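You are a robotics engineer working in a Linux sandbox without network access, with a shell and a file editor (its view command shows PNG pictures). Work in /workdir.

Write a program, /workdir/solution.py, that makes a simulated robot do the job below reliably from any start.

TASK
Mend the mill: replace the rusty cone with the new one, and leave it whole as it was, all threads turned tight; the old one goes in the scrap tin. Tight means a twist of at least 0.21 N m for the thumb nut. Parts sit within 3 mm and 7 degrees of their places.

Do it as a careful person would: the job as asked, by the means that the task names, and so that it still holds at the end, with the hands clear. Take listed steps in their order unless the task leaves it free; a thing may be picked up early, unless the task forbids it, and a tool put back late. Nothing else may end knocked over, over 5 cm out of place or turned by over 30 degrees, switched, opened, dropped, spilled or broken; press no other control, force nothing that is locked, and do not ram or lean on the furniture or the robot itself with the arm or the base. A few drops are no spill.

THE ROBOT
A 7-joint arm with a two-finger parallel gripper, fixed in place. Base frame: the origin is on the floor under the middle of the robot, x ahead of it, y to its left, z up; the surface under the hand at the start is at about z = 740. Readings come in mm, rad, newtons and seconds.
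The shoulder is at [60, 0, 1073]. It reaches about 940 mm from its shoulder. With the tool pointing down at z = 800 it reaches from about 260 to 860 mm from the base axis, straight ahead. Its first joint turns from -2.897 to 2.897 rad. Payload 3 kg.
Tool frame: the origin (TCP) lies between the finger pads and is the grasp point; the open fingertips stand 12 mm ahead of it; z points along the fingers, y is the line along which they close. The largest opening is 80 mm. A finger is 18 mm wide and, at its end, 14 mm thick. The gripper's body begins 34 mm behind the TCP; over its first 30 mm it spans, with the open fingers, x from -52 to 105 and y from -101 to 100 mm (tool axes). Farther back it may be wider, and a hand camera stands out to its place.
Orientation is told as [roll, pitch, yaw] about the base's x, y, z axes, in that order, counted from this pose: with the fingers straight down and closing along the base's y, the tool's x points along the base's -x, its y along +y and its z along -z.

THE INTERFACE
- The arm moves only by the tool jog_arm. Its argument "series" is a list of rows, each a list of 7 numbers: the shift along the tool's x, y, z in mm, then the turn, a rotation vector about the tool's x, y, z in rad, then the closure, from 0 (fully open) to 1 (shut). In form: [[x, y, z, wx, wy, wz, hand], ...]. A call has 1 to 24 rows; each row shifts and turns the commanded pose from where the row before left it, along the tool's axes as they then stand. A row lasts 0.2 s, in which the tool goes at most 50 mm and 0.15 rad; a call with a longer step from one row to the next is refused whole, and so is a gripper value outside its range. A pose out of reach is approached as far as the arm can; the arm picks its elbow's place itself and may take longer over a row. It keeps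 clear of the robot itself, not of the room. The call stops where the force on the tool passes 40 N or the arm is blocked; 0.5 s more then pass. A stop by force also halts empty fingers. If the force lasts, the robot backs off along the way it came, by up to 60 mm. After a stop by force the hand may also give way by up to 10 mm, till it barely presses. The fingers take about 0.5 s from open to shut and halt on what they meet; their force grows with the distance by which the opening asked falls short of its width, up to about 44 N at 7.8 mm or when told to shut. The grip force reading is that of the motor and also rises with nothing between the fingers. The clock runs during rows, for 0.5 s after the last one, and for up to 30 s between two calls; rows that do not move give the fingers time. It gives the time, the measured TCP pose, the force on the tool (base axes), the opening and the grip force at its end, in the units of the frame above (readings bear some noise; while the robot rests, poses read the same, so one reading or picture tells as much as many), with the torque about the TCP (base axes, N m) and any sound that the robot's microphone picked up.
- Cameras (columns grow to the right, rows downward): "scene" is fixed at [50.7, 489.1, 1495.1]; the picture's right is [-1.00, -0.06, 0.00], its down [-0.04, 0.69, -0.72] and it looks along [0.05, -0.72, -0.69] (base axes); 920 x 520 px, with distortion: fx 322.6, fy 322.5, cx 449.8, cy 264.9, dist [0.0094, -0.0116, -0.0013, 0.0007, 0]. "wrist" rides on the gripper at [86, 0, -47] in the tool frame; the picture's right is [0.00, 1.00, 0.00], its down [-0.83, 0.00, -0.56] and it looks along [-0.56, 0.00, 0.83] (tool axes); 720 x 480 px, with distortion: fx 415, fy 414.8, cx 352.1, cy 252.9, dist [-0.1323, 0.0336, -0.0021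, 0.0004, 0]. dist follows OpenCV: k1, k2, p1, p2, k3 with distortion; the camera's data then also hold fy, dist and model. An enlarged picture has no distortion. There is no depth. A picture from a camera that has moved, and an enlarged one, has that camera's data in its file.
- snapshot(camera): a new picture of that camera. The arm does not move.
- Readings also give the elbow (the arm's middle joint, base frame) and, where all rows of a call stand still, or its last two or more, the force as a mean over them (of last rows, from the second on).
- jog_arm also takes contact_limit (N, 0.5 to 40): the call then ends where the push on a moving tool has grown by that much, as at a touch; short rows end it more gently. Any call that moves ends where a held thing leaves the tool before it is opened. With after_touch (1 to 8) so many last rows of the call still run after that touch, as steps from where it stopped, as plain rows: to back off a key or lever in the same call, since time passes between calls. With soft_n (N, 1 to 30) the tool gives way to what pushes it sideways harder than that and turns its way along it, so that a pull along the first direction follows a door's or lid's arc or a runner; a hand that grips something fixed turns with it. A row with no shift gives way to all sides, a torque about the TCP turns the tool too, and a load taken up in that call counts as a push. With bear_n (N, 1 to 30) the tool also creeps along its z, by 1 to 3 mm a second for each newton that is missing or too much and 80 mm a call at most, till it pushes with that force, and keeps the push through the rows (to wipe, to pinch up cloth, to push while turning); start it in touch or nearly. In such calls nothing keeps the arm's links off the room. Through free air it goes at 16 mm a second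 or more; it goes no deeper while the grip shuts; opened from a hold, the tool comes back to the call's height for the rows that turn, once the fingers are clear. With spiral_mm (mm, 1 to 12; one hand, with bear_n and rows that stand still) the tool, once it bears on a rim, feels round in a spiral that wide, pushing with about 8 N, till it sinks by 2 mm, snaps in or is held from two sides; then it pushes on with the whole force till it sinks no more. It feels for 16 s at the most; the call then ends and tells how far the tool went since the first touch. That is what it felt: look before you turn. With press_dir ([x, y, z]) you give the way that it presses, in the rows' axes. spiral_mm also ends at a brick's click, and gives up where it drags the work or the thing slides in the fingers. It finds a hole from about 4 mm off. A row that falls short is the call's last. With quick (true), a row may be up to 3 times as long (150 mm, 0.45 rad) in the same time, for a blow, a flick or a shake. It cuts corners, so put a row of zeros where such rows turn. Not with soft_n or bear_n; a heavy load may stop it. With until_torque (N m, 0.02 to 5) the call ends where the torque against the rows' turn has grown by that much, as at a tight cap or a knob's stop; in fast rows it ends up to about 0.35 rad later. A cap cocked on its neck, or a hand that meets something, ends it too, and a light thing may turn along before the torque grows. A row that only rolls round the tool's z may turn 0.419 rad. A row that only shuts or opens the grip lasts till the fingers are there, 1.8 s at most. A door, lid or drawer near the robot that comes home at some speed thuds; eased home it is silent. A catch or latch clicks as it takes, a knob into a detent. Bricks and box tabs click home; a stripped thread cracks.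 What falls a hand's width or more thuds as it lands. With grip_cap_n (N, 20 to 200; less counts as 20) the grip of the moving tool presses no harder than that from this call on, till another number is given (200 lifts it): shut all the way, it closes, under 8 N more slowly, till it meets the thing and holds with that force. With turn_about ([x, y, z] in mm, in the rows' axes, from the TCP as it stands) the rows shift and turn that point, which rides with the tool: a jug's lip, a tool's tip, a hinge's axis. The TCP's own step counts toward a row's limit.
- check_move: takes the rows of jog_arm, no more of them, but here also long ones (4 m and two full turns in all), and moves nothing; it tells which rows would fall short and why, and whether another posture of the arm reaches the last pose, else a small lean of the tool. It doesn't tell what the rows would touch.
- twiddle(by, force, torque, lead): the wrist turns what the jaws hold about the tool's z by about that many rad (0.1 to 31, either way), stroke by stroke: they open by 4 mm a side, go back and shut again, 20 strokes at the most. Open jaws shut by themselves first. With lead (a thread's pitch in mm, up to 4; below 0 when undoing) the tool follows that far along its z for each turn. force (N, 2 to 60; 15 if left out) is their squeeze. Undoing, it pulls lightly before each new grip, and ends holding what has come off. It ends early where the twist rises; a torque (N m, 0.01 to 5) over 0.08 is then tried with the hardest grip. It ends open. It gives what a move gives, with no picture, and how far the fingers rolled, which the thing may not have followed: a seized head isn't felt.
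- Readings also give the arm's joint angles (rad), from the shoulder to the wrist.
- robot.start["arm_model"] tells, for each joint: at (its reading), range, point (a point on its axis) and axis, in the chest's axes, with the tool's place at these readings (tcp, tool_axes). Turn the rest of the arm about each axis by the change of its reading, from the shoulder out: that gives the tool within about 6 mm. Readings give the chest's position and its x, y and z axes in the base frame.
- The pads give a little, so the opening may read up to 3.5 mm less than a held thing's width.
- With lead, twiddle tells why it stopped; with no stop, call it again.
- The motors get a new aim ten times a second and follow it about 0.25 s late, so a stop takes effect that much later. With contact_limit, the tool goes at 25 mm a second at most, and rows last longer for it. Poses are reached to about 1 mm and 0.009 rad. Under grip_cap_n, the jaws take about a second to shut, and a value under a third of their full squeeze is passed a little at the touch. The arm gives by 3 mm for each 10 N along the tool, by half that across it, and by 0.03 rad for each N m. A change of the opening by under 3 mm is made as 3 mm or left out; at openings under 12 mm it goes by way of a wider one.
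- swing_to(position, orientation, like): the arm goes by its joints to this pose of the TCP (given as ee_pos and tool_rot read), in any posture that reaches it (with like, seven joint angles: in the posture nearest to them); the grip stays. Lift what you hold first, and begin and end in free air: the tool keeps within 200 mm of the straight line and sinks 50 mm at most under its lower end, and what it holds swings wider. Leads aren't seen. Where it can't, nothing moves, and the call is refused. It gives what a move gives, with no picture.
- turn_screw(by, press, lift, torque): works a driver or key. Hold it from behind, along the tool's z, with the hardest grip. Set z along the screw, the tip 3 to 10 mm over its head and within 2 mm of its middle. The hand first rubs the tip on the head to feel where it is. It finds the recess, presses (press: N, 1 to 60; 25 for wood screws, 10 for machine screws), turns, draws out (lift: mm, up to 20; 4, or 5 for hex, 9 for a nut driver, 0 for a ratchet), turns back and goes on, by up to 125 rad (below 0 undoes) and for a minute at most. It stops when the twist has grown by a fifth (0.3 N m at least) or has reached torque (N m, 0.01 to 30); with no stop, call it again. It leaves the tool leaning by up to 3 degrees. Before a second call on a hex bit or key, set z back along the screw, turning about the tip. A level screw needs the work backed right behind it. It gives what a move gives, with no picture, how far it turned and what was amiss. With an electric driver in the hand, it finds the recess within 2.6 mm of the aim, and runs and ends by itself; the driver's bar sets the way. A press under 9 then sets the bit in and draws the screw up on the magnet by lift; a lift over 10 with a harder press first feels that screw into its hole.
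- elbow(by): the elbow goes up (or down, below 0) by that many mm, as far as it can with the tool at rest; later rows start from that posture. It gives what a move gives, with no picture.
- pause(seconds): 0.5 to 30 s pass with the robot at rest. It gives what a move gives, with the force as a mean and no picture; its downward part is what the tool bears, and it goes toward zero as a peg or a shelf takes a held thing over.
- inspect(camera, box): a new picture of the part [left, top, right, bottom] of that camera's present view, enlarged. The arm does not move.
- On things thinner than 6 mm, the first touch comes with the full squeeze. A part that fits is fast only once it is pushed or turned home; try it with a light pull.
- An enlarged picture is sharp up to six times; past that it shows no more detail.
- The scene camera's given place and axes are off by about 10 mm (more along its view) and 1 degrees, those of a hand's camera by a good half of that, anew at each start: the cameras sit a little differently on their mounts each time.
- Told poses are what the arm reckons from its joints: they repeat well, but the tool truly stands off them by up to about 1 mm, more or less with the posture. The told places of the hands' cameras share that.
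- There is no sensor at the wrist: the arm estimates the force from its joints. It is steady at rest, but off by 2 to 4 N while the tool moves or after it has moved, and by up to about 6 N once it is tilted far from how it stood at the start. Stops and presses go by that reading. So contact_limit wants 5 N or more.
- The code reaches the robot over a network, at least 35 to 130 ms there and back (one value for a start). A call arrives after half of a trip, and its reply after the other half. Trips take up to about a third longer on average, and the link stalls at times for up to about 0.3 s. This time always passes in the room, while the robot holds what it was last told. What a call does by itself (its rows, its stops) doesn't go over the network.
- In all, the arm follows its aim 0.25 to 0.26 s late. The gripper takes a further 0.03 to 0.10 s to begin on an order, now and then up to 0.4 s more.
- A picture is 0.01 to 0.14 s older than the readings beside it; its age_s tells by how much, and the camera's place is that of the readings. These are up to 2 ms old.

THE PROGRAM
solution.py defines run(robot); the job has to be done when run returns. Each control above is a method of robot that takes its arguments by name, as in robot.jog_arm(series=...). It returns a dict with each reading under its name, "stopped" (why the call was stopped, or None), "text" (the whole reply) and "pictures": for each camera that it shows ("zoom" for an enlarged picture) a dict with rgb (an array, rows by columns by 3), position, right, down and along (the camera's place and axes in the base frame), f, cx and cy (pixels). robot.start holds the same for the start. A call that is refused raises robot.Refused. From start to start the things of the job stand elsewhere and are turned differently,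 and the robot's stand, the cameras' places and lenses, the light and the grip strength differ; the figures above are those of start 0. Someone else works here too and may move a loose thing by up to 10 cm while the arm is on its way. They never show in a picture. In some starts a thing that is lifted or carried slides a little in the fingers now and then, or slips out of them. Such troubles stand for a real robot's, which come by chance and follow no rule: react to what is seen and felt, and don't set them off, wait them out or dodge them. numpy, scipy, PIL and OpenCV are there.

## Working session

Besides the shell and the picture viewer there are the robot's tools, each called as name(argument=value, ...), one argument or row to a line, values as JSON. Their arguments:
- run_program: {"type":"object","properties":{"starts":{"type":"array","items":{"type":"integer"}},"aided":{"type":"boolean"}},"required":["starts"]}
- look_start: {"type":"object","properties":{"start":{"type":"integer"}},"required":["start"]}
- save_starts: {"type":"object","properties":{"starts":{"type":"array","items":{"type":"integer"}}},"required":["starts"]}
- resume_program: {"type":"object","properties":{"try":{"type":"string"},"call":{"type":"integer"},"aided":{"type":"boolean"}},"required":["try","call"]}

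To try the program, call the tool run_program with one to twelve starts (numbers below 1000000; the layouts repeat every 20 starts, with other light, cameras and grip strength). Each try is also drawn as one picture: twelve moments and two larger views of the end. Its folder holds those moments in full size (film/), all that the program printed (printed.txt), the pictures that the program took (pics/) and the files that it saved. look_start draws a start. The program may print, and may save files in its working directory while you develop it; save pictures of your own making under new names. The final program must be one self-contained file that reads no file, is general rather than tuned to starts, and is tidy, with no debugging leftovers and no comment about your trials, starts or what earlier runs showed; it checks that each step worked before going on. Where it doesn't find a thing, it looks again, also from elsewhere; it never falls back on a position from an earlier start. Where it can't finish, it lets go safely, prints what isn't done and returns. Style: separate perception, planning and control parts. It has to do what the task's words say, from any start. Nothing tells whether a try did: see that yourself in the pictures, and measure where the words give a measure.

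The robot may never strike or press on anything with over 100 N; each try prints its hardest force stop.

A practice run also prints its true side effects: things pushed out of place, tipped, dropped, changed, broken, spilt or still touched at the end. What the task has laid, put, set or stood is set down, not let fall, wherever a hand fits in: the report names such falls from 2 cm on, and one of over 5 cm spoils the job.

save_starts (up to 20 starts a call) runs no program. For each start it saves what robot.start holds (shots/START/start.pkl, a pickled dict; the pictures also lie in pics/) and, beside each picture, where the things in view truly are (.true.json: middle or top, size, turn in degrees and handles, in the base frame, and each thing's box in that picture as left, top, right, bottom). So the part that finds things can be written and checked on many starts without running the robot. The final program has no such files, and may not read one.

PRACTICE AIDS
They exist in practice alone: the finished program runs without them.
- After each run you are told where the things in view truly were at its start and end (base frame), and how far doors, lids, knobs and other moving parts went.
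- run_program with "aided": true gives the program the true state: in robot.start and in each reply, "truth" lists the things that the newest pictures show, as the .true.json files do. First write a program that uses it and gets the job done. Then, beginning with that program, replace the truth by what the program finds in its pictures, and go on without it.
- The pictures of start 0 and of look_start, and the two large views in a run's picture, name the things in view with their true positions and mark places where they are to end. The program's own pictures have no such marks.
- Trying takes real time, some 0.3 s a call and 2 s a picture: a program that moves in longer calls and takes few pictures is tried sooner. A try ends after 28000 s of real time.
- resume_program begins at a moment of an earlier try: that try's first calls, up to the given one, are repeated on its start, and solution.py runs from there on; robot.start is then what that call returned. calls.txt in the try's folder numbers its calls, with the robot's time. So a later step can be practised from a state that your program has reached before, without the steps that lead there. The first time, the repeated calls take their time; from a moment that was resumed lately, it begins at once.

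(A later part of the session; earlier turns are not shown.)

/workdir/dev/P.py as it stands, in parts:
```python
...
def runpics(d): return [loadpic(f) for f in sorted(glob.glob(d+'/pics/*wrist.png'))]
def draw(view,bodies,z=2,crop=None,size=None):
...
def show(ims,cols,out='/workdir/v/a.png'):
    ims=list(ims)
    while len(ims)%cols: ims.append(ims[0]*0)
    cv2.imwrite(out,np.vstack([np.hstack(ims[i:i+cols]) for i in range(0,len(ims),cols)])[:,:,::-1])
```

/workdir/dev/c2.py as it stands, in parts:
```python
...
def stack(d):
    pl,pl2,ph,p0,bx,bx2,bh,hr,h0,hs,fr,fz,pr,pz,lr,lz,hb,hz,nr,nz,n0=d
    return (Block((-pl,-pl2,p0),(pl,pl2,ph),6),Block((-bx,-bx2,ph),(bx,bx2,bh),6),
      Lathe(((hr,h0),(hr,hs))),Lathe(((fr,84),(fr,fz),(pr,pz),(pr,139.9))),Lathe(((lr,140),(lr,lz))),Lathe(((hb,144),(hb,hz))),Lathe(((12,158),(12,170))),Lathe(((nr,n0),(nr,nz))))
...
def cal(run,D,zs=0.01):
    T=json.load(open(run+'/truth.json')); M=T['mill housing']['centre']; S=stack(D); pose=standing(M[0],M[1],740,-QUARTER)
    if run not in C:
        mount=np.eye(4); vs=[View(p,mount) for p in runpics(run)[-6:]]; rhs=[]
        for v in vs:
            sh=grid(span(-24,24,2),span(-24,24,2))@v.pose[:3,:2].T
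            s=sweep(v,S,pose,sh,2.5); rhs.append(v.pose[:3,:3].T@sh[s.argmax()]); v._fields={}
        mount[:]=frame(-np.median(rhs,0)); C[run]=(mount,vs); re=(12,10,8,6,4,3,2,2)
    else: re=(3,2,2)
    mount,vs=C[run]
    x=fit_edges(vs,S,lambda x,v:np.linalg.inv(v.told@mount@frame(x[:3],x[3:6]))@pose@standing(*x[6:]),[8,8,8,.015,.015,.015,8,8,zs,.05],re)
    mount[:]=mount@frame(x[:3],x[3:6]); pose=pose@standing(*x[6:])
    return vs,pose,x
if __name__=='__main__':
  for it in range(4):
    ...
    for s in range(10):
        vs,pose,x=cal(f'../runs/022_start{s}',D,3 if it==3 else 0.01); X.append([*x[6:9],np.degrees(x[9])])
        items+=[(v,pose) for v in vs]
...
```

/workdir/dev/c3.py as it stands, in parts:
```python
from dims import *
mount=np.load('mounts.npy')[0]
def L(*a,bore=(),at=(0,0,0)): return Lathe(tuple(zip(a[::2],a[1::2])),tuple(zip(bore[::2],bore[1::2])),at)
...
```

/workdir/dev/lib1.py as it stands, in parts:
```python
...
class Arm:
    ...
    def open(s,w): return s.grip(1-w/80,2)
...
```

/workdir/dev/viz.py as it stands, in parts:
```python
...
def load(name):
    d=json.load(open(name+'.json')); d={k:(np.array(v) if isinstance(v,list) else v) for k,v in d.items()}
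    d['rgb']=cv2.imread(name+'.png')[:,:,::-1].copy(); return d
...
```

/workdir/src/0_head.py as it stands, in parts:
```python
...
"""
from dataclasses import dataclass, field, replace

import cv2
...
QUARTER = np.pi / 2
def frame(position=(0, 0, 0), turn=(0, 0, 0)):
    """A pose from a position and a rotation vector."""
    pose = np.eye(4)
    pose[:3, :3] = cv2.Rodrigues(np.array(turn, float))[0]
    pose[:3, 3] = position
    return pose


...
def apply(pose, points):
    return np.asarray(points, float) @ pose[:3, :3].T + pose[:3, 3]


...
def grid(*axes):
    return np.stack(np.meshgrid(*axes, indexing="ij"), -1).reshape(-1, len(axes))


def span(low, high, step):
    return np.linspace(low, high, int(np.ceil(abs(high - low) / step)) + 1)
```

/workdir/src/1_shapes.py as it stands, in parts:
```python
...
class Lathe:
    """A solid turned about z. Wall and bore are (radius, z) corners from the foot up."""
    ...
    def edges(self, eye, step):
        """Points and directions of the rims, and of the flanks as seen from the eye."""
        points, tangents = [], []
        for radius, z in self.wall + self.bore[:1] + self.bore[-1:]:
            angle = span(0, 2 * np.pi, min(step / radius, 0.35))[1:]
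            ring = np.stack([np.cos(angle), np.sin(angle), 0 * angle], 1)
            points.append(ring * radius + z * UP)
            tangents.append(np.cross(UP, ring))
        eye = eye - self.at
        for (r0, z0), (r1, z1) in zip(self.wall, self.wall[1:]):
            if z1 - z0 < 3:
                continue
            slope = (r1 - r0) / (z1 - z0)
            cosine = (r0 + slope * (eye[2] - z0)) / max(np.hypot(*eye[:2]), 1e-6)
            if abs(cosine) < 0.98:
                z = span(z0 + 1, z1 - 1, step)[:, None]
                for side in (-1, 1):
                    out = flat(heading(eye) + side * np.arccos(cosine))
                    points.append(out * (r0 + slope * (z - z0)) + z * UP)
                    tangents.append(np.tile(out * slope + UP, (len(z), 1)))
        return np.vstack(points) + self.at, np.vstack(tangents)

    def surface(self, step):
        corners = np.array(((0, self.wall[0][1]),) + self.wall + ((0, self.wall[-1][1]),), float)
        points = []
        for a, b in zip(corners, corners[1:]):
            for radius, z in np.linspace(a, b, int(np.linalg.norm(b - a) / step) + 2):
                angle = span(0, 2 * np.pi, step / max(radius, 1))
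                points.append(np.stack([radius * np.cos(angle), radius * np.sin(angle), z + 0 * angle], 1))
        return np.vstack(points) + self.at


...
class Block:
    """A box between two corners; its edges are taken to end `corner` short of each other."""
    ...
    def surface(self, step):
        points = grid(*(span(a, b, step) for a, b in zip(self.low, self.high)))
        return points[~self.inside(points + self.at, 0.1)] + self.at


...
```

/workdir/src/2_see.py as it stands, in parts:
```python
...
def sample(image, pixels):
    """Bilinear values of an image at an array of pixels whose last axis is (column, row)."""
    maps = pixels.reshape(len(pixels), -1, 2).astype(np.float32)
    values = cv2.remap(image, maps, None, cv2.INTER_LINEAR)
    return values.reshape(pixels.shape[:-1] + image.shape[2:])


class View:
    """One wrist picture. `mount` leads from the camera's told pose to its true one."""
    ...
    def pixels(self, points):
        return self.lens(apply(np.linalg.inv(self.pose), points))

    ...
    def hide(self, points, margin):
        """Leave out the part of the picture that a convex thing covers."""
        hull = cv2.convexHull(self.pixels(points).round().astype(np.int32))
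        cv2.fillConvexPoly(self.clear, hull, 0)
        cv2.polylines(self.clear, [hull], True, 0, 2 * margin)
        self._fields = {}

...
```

View /workdir/v/a.png

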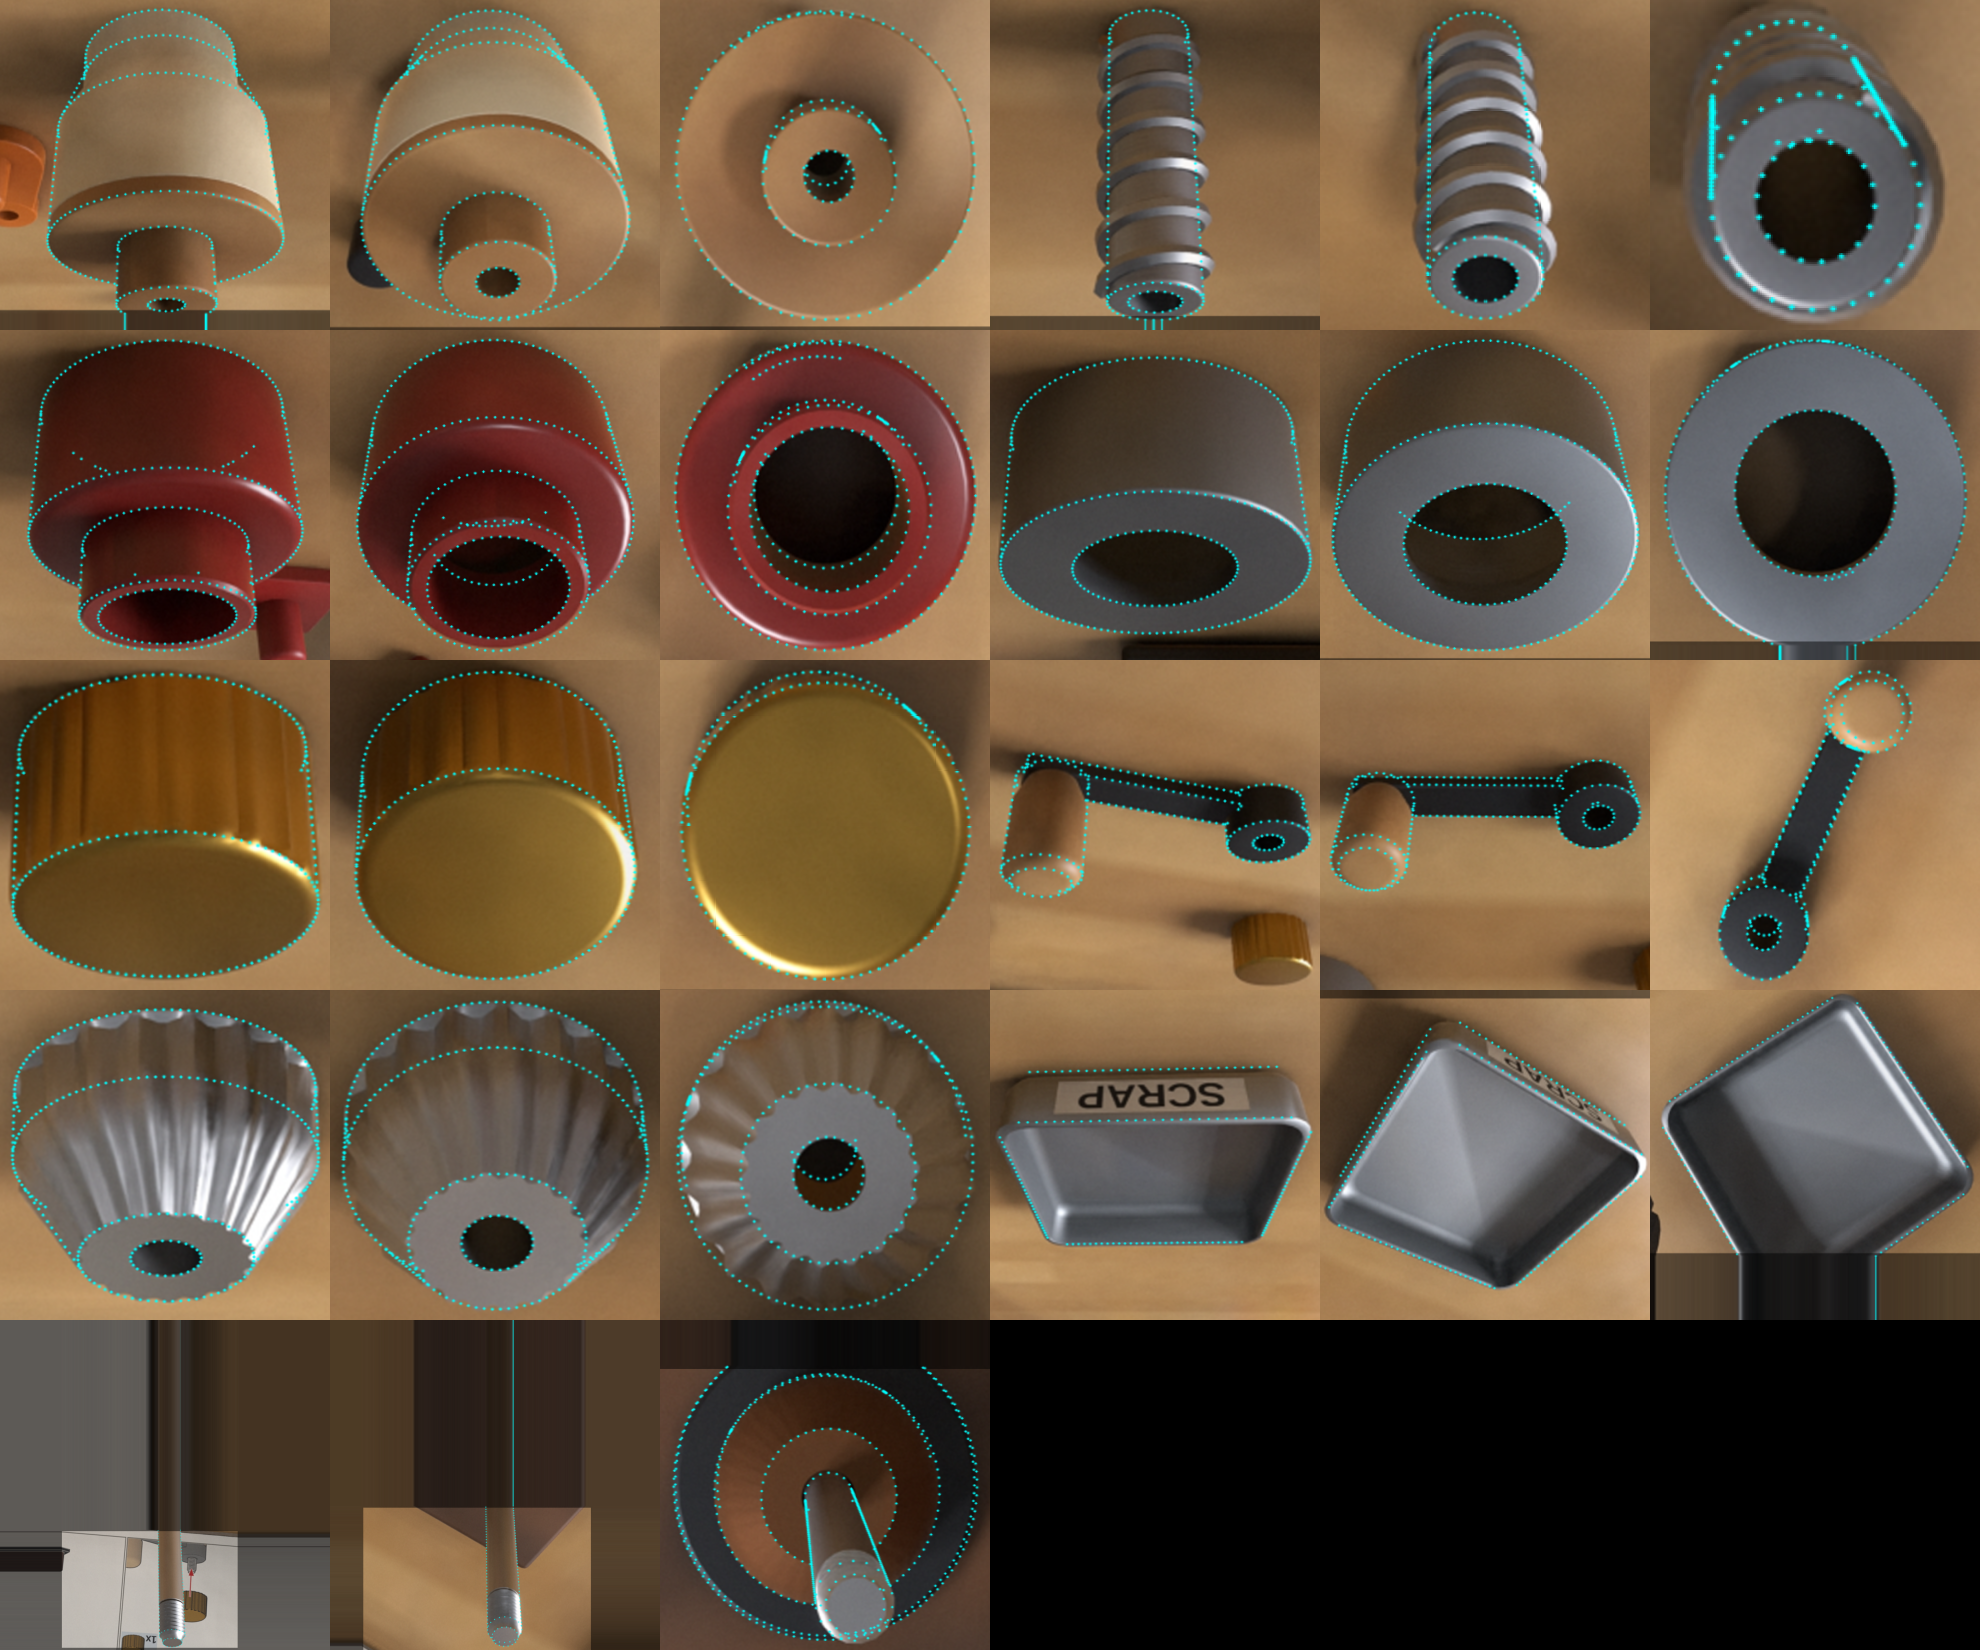

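```bash
cd /workdir/src; python - <<'E'
s=open('1_shapes.py').read()
s=s.replace("""        points, tangents = [], []
        for radius, z in self.wall + self.bore[:1] + self.bore[-1:]:
""","""        eye = eye - self.at
        mouths = [c for c in self.bore[:1] if eye[2] < c[1] <= self.wall[0][1]]
        mouths += [c for c in self.bore[-1:] if eye[2] > c[1] >= self.wall[-1][1]]
        points, tangents = [], []
        for radius, z in (*self.wall, *mouths):
""").replace("""        eye = eye - self.at
        for (r0, z0)""","""        for (r0, z0)""")
s=s.replace("""    def surface(self, step):
        corners = np.array(((0, self.wall[0][1]),) + self.wall + ((0, self.wall[-1][1]),), float)
""","""    def surface(self, step):
        corners = np.array([(0, self.wall[0][1]), *self.wall, (0, self.wall[-1][1])], float)
""")
s+='''@cache
def skin(solids, step=4.0):
    """Points all over a body's surface."""
    return np.vstack([solid.surface(step) for solid in solids])


def tube(radius, low, high, bore=0.0):
    return Lathe(((radius, low), (radius, high)), ((bore, low), (bore, high)) if bore else ())


@dataclass(frozen=True, eq=False)
class Part:
    """A part of the mill. Its own frame has the origin in the middle of its foot, z up the bore."""
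    name: str
    solids: tuple
    seat: float                # height of its foot over the table when it is on the mill
    hold: tuple                # height and width of the grip that takes it off and puts it on
    handle: tuple              # x, height and width of the grip that shifts it or turns it over
    lean: float = 0.0          # lean of the hand at which the shaft passes behind the fingers
    entry: float = 0.0         # height of the bore that meets the shaft
    tilts: tuple = (0.0, QUARTER, np.pi)        # the ways it can rest, as turns about its x
    round: bool = True


LEAN = np.radians(42)
CONE_SHAPE = (Lathe(((19.9, 0), (19.9, 10), (11.3, 24.2)), ((4.5, 0), (4.5, 24.2))),)
CONE_TILTS = (0.0, QUARTER, QUARTER + 0.54, np.pi)

NUT = Part("thumb nut", (Lathe(((14.8, 0), (14.8, 17.2)), ((4.2, 0), (4.2, 13))),),
           seat=170, hold=(11.5, 30), handle=(0, 11, 30))
CRANK = Part("crank", (tube(11.9, 0, 12, 4.5), Block((10, -6, 1), (72, 6, 4.7)),
                       Lathe(((10, 4.7), (10, 32), (7.6, 34.4)), at=(64, 0, 0))),
             seat=158, hold=(11, 24), handle=(64, 22, 20), tilts=(0.0, QUARTER, -QUARTER), round=False)
HOPPER = Part("hopper with its lid", (Lathe(((23.3, 0), (23.3, 10), (29.7, 28), (29.7, 60))),
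                                      tube(12, 60, 74.4, 4.5)),
              seat=84, hold=(51, 59), handle=(0, 45, 59), lean=LEAN, entry=50)
WORM = Part("feed worm", (tube(8, 0, 55, 4.5),),
            seat=77, hold=(43, 20), handle=(0, 34, 20), lean=LEAN, tilts=(0.0, QUARTER))
HOUSING = Part("housing", (Lathe(((31.5, 0), (31.5, 34.6)), ((28, 0), (28, 30))), tube(19, 36, 52.3, 15)),
               seat=48, hold=(53, 38), handle=(0, 22, 63), lean=LEAN, entry=33)
RING = Part("grinding ring", (Lathe(((27, 0), (27, 26.1)), ((21.5, 0), (14.4, 26.1))),),
            seat=53, hold=(32.5, 54), handle=(0, 15, 54), lean=LEAN, entry=13)
OLD_CONE = Part("rusty cone", CONE_SHAPE, seat=53, hold=(16, 40), handle=(0, 7, 40), lean=LEAN, tilts=CONE_TILTS)
NEW_CONE = replace(OLD_CONE, name="new cone")
STACK = (OLD_CONE, RING, HOUSING, WORM, HOPPER, CRANK, NUT)

BOX_TOP, BOX_HALF, SHAFT_TOP = 48.0, 62.2, 183.0
MILL = (Block((-70.2, -70.2, 4), (70.2, 70.2, 5.5), 6),
        Block((-BOX_HALF, -BOX_HALF, 5.5), (BOX_HALF, BOX_HALF, 45.6), 6),
        tube(28.1, 48, 52.3), Lathe(((4, 53), (4, 180.4), (2.9, SHAFT_TOP))))
MILL_BULK = (Block((-82, -82, 0), (82, 82, 24)), Block((-63, -63, 0), (63, 63, BOX_TOP)), *MILL[2:])

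TIN_FLOOR, TIN_HALF = 4.0, 47.0
TIN = (Block((-49.5, -49.5, 0.5), (49.5, 49.5, 21.5), 8),)
TIN_BULK = (Block((-50, -50, 0), (50, 50, TIN_FLOOR)),
            Block((-50, -50, 0), (50, -TIN_HALF, 22)), Block((-50, TIN_HALF, 0), (50, 50, 22)),
            Block((-50, -50, 0), (-TIN_HALF, 50, 22)), Block((TIN_HALF, -50, 0), (50, 50, 22)))

PAD_AHEAD = 3.0                # the middle of the pads lies this far along the tool's z
HAND = (Block((-31, -101, -100), (31, 101, -34)), Block((-57, -15, -88), (-31, 15, -48)),
        Block((31, -5, -95), (80, 5, -68)), Block((75, -14, -82), (109, 14, -48)),
        tube(48, -160, -100), tube(60, -260, -160))


def finger(side, opening):
    """Points on one finger, in the tool's frame."""
    x, depth, z = grid(span(-9.5, 9.5, 5), span(0, 1, 0.25), span(-34, 12, 5)).T
    return np.stack([x, side * (opening / 2 + depth * np.interp(z, (-34, -6, 12), (27, 17, 14))), z], 1)


'''
open('1_shapes.py','w').write(s)
h=open('0_head.py').read().replace("from dataclasses import dataclass, field, replace\n","from dataclasses import dataclass, replace\nfrom functools import cache\n")
open('0_head.py','w').write(h)
E
cd ../dev; cat > g1.py <<'E'
from P import *
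mounts=np.load('mounts.npy'); ims=[]
NOM=np.eye(4); NOM[:3,:3]=Rotation.from_matrix(np.array([[0,1,0],[-0.827,0,-0.5625],[-0.5625,0,0.827]]).T).as_matrix(); NOM[:3,3]=(85.8,0,-47.3)
def views(s):
    vs=[View(p,mounts[s]) for p in runpics(f'../runs/022_start{s}')[1:]]
    for v in vs:
        for sd in(-1,1): v.hide(apply(v.told@np.linalg.inv(NOM),finger(sd,80)),6)
    return vs
def bare(v,wood):
    L,a,b=np.moveaxis(cv2.GaussianBlur(v.lab,(0,0),1.0),2,0)
    hue=np.degrees(np.arctan2(b,a)-np.arctan2(wood[2],wood[1])); sat=np.hypot(a,b)/(L+16)/(np.hypot(*wood[1:])/(wood[0]+16))
    return hue,sat,L/wood[0]
if __name__=='__main__':
  for s in range(10):
    vs=views(s); wood=np.median(np.vstack([v.lab[::8,::8].reshape(-1,3) for v in vs]),0); print(s,wood)
    M=json.load(open(f'../runs/022_start{s}/truth.json'))['mill housing']['centre']
    cells=grid(span(M[0]-480,M[0]+320,2),span(M[1]-560,M[1]+440,2),[740.]).reshape(401,501,3); cnt=np.zeros((401,501))
    for v in vs:
        hue,sat,l=bare(v,wood); m=(np.abs(hue+2)<13)&(sat>0.55)&(sat<1.45)&(l>0.4)
        m=cv2.erode((m*v.clear).astype(np.float32),np.ones((3,3)))
        cnt+=sample(m,v.pixels(cells))>0.99
        if s==3 and len(ims)<0: ims.append(cv2.resize((v.rgb*(0.3+0.7*m[...,None])).astype(np.uint8),(501,401)))
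    ims.append(np.dstack([np.minimum(cnt*40+(cnt>0)*60,255)]*3).astype(np.uint8))
  ims.append(cv2.resize(draw(vs[3],[],1),(501,401)));ims.append(cv2.resize(draw(views(3)[3],[],1),(501,401)))
  show(ims,4)
E
python g1.py
```

```text
0 [53.1   7.58 23.5 ]
1 [60.62  8.1  26.4 ]
2 [48.05  6.95 18.41]
3 [55.77  6.28 22.47]
4 [53.56  5.95 21.84]
5 [55.69  5.98 20.69]
6 [51.15  5.75 21.83]
7 [60.02  5.35 21.92]
8 [64.3   7.18 23.82]
9 [50.86  5.47 23.58]
```

View /workdir/v/a.png

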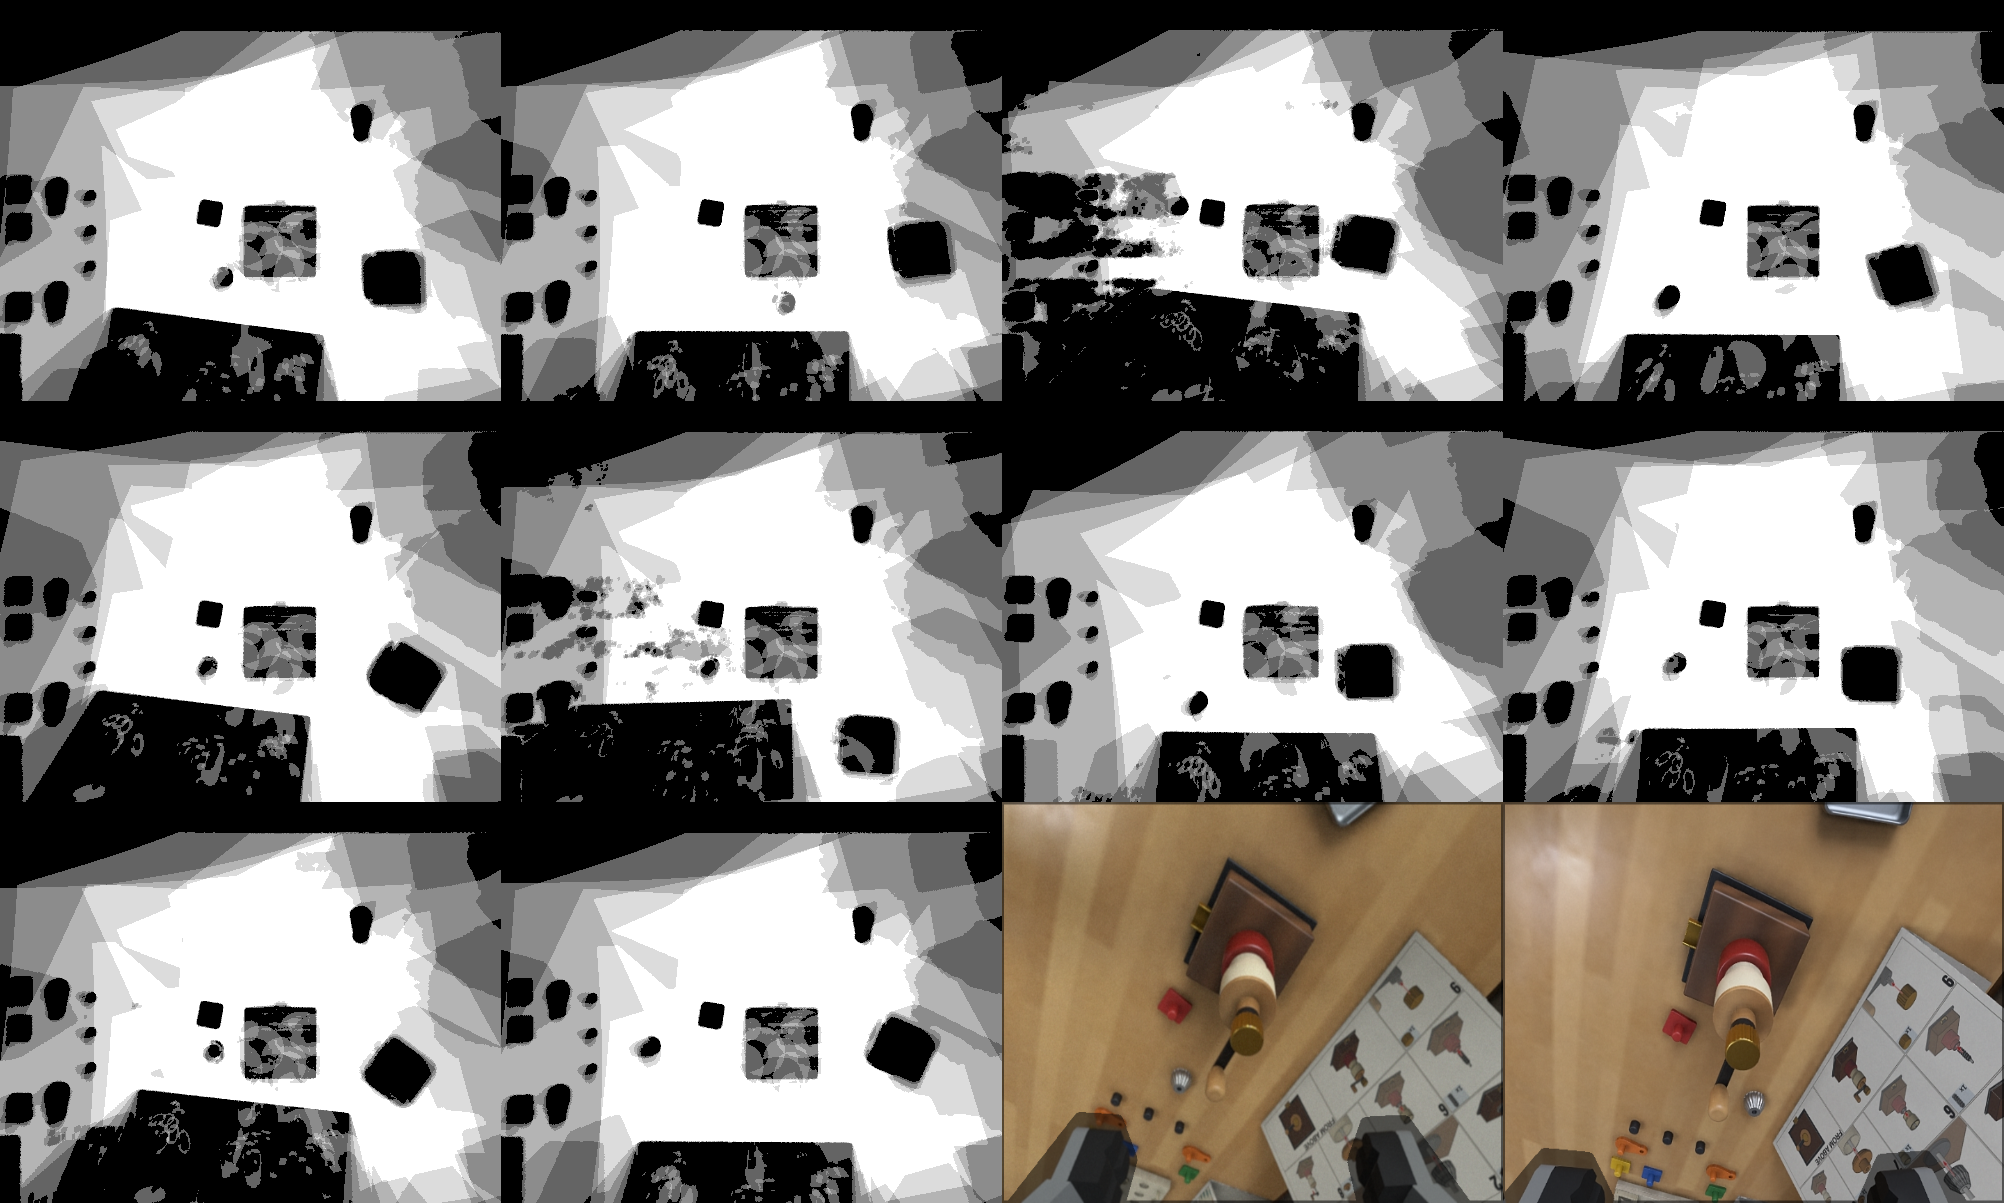

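```bash
cd /workdir/dev; cat > g2.py <<'E'
from g1 import *
ims=[]
for s in (2,5):
    vs=views(s); wood=np.median(np.vstack([v.lab[::8,::8].reshape(-1,3) for v in vs]),0)
    for v in (vs[1],vs[4]):
        hue,sat,l=bare(v,wood); g=lambda x:np.dstack([np.clip(x,0,255)]*3).astype(np.uint8)
        ims+=[cv2.resize(i,(480,320)) for i in(v.rgb,g(128+hue*4),g(sat*160),g(l*160))]
show(ims,4)
E
python g2.py
```

```text
(no output)
```

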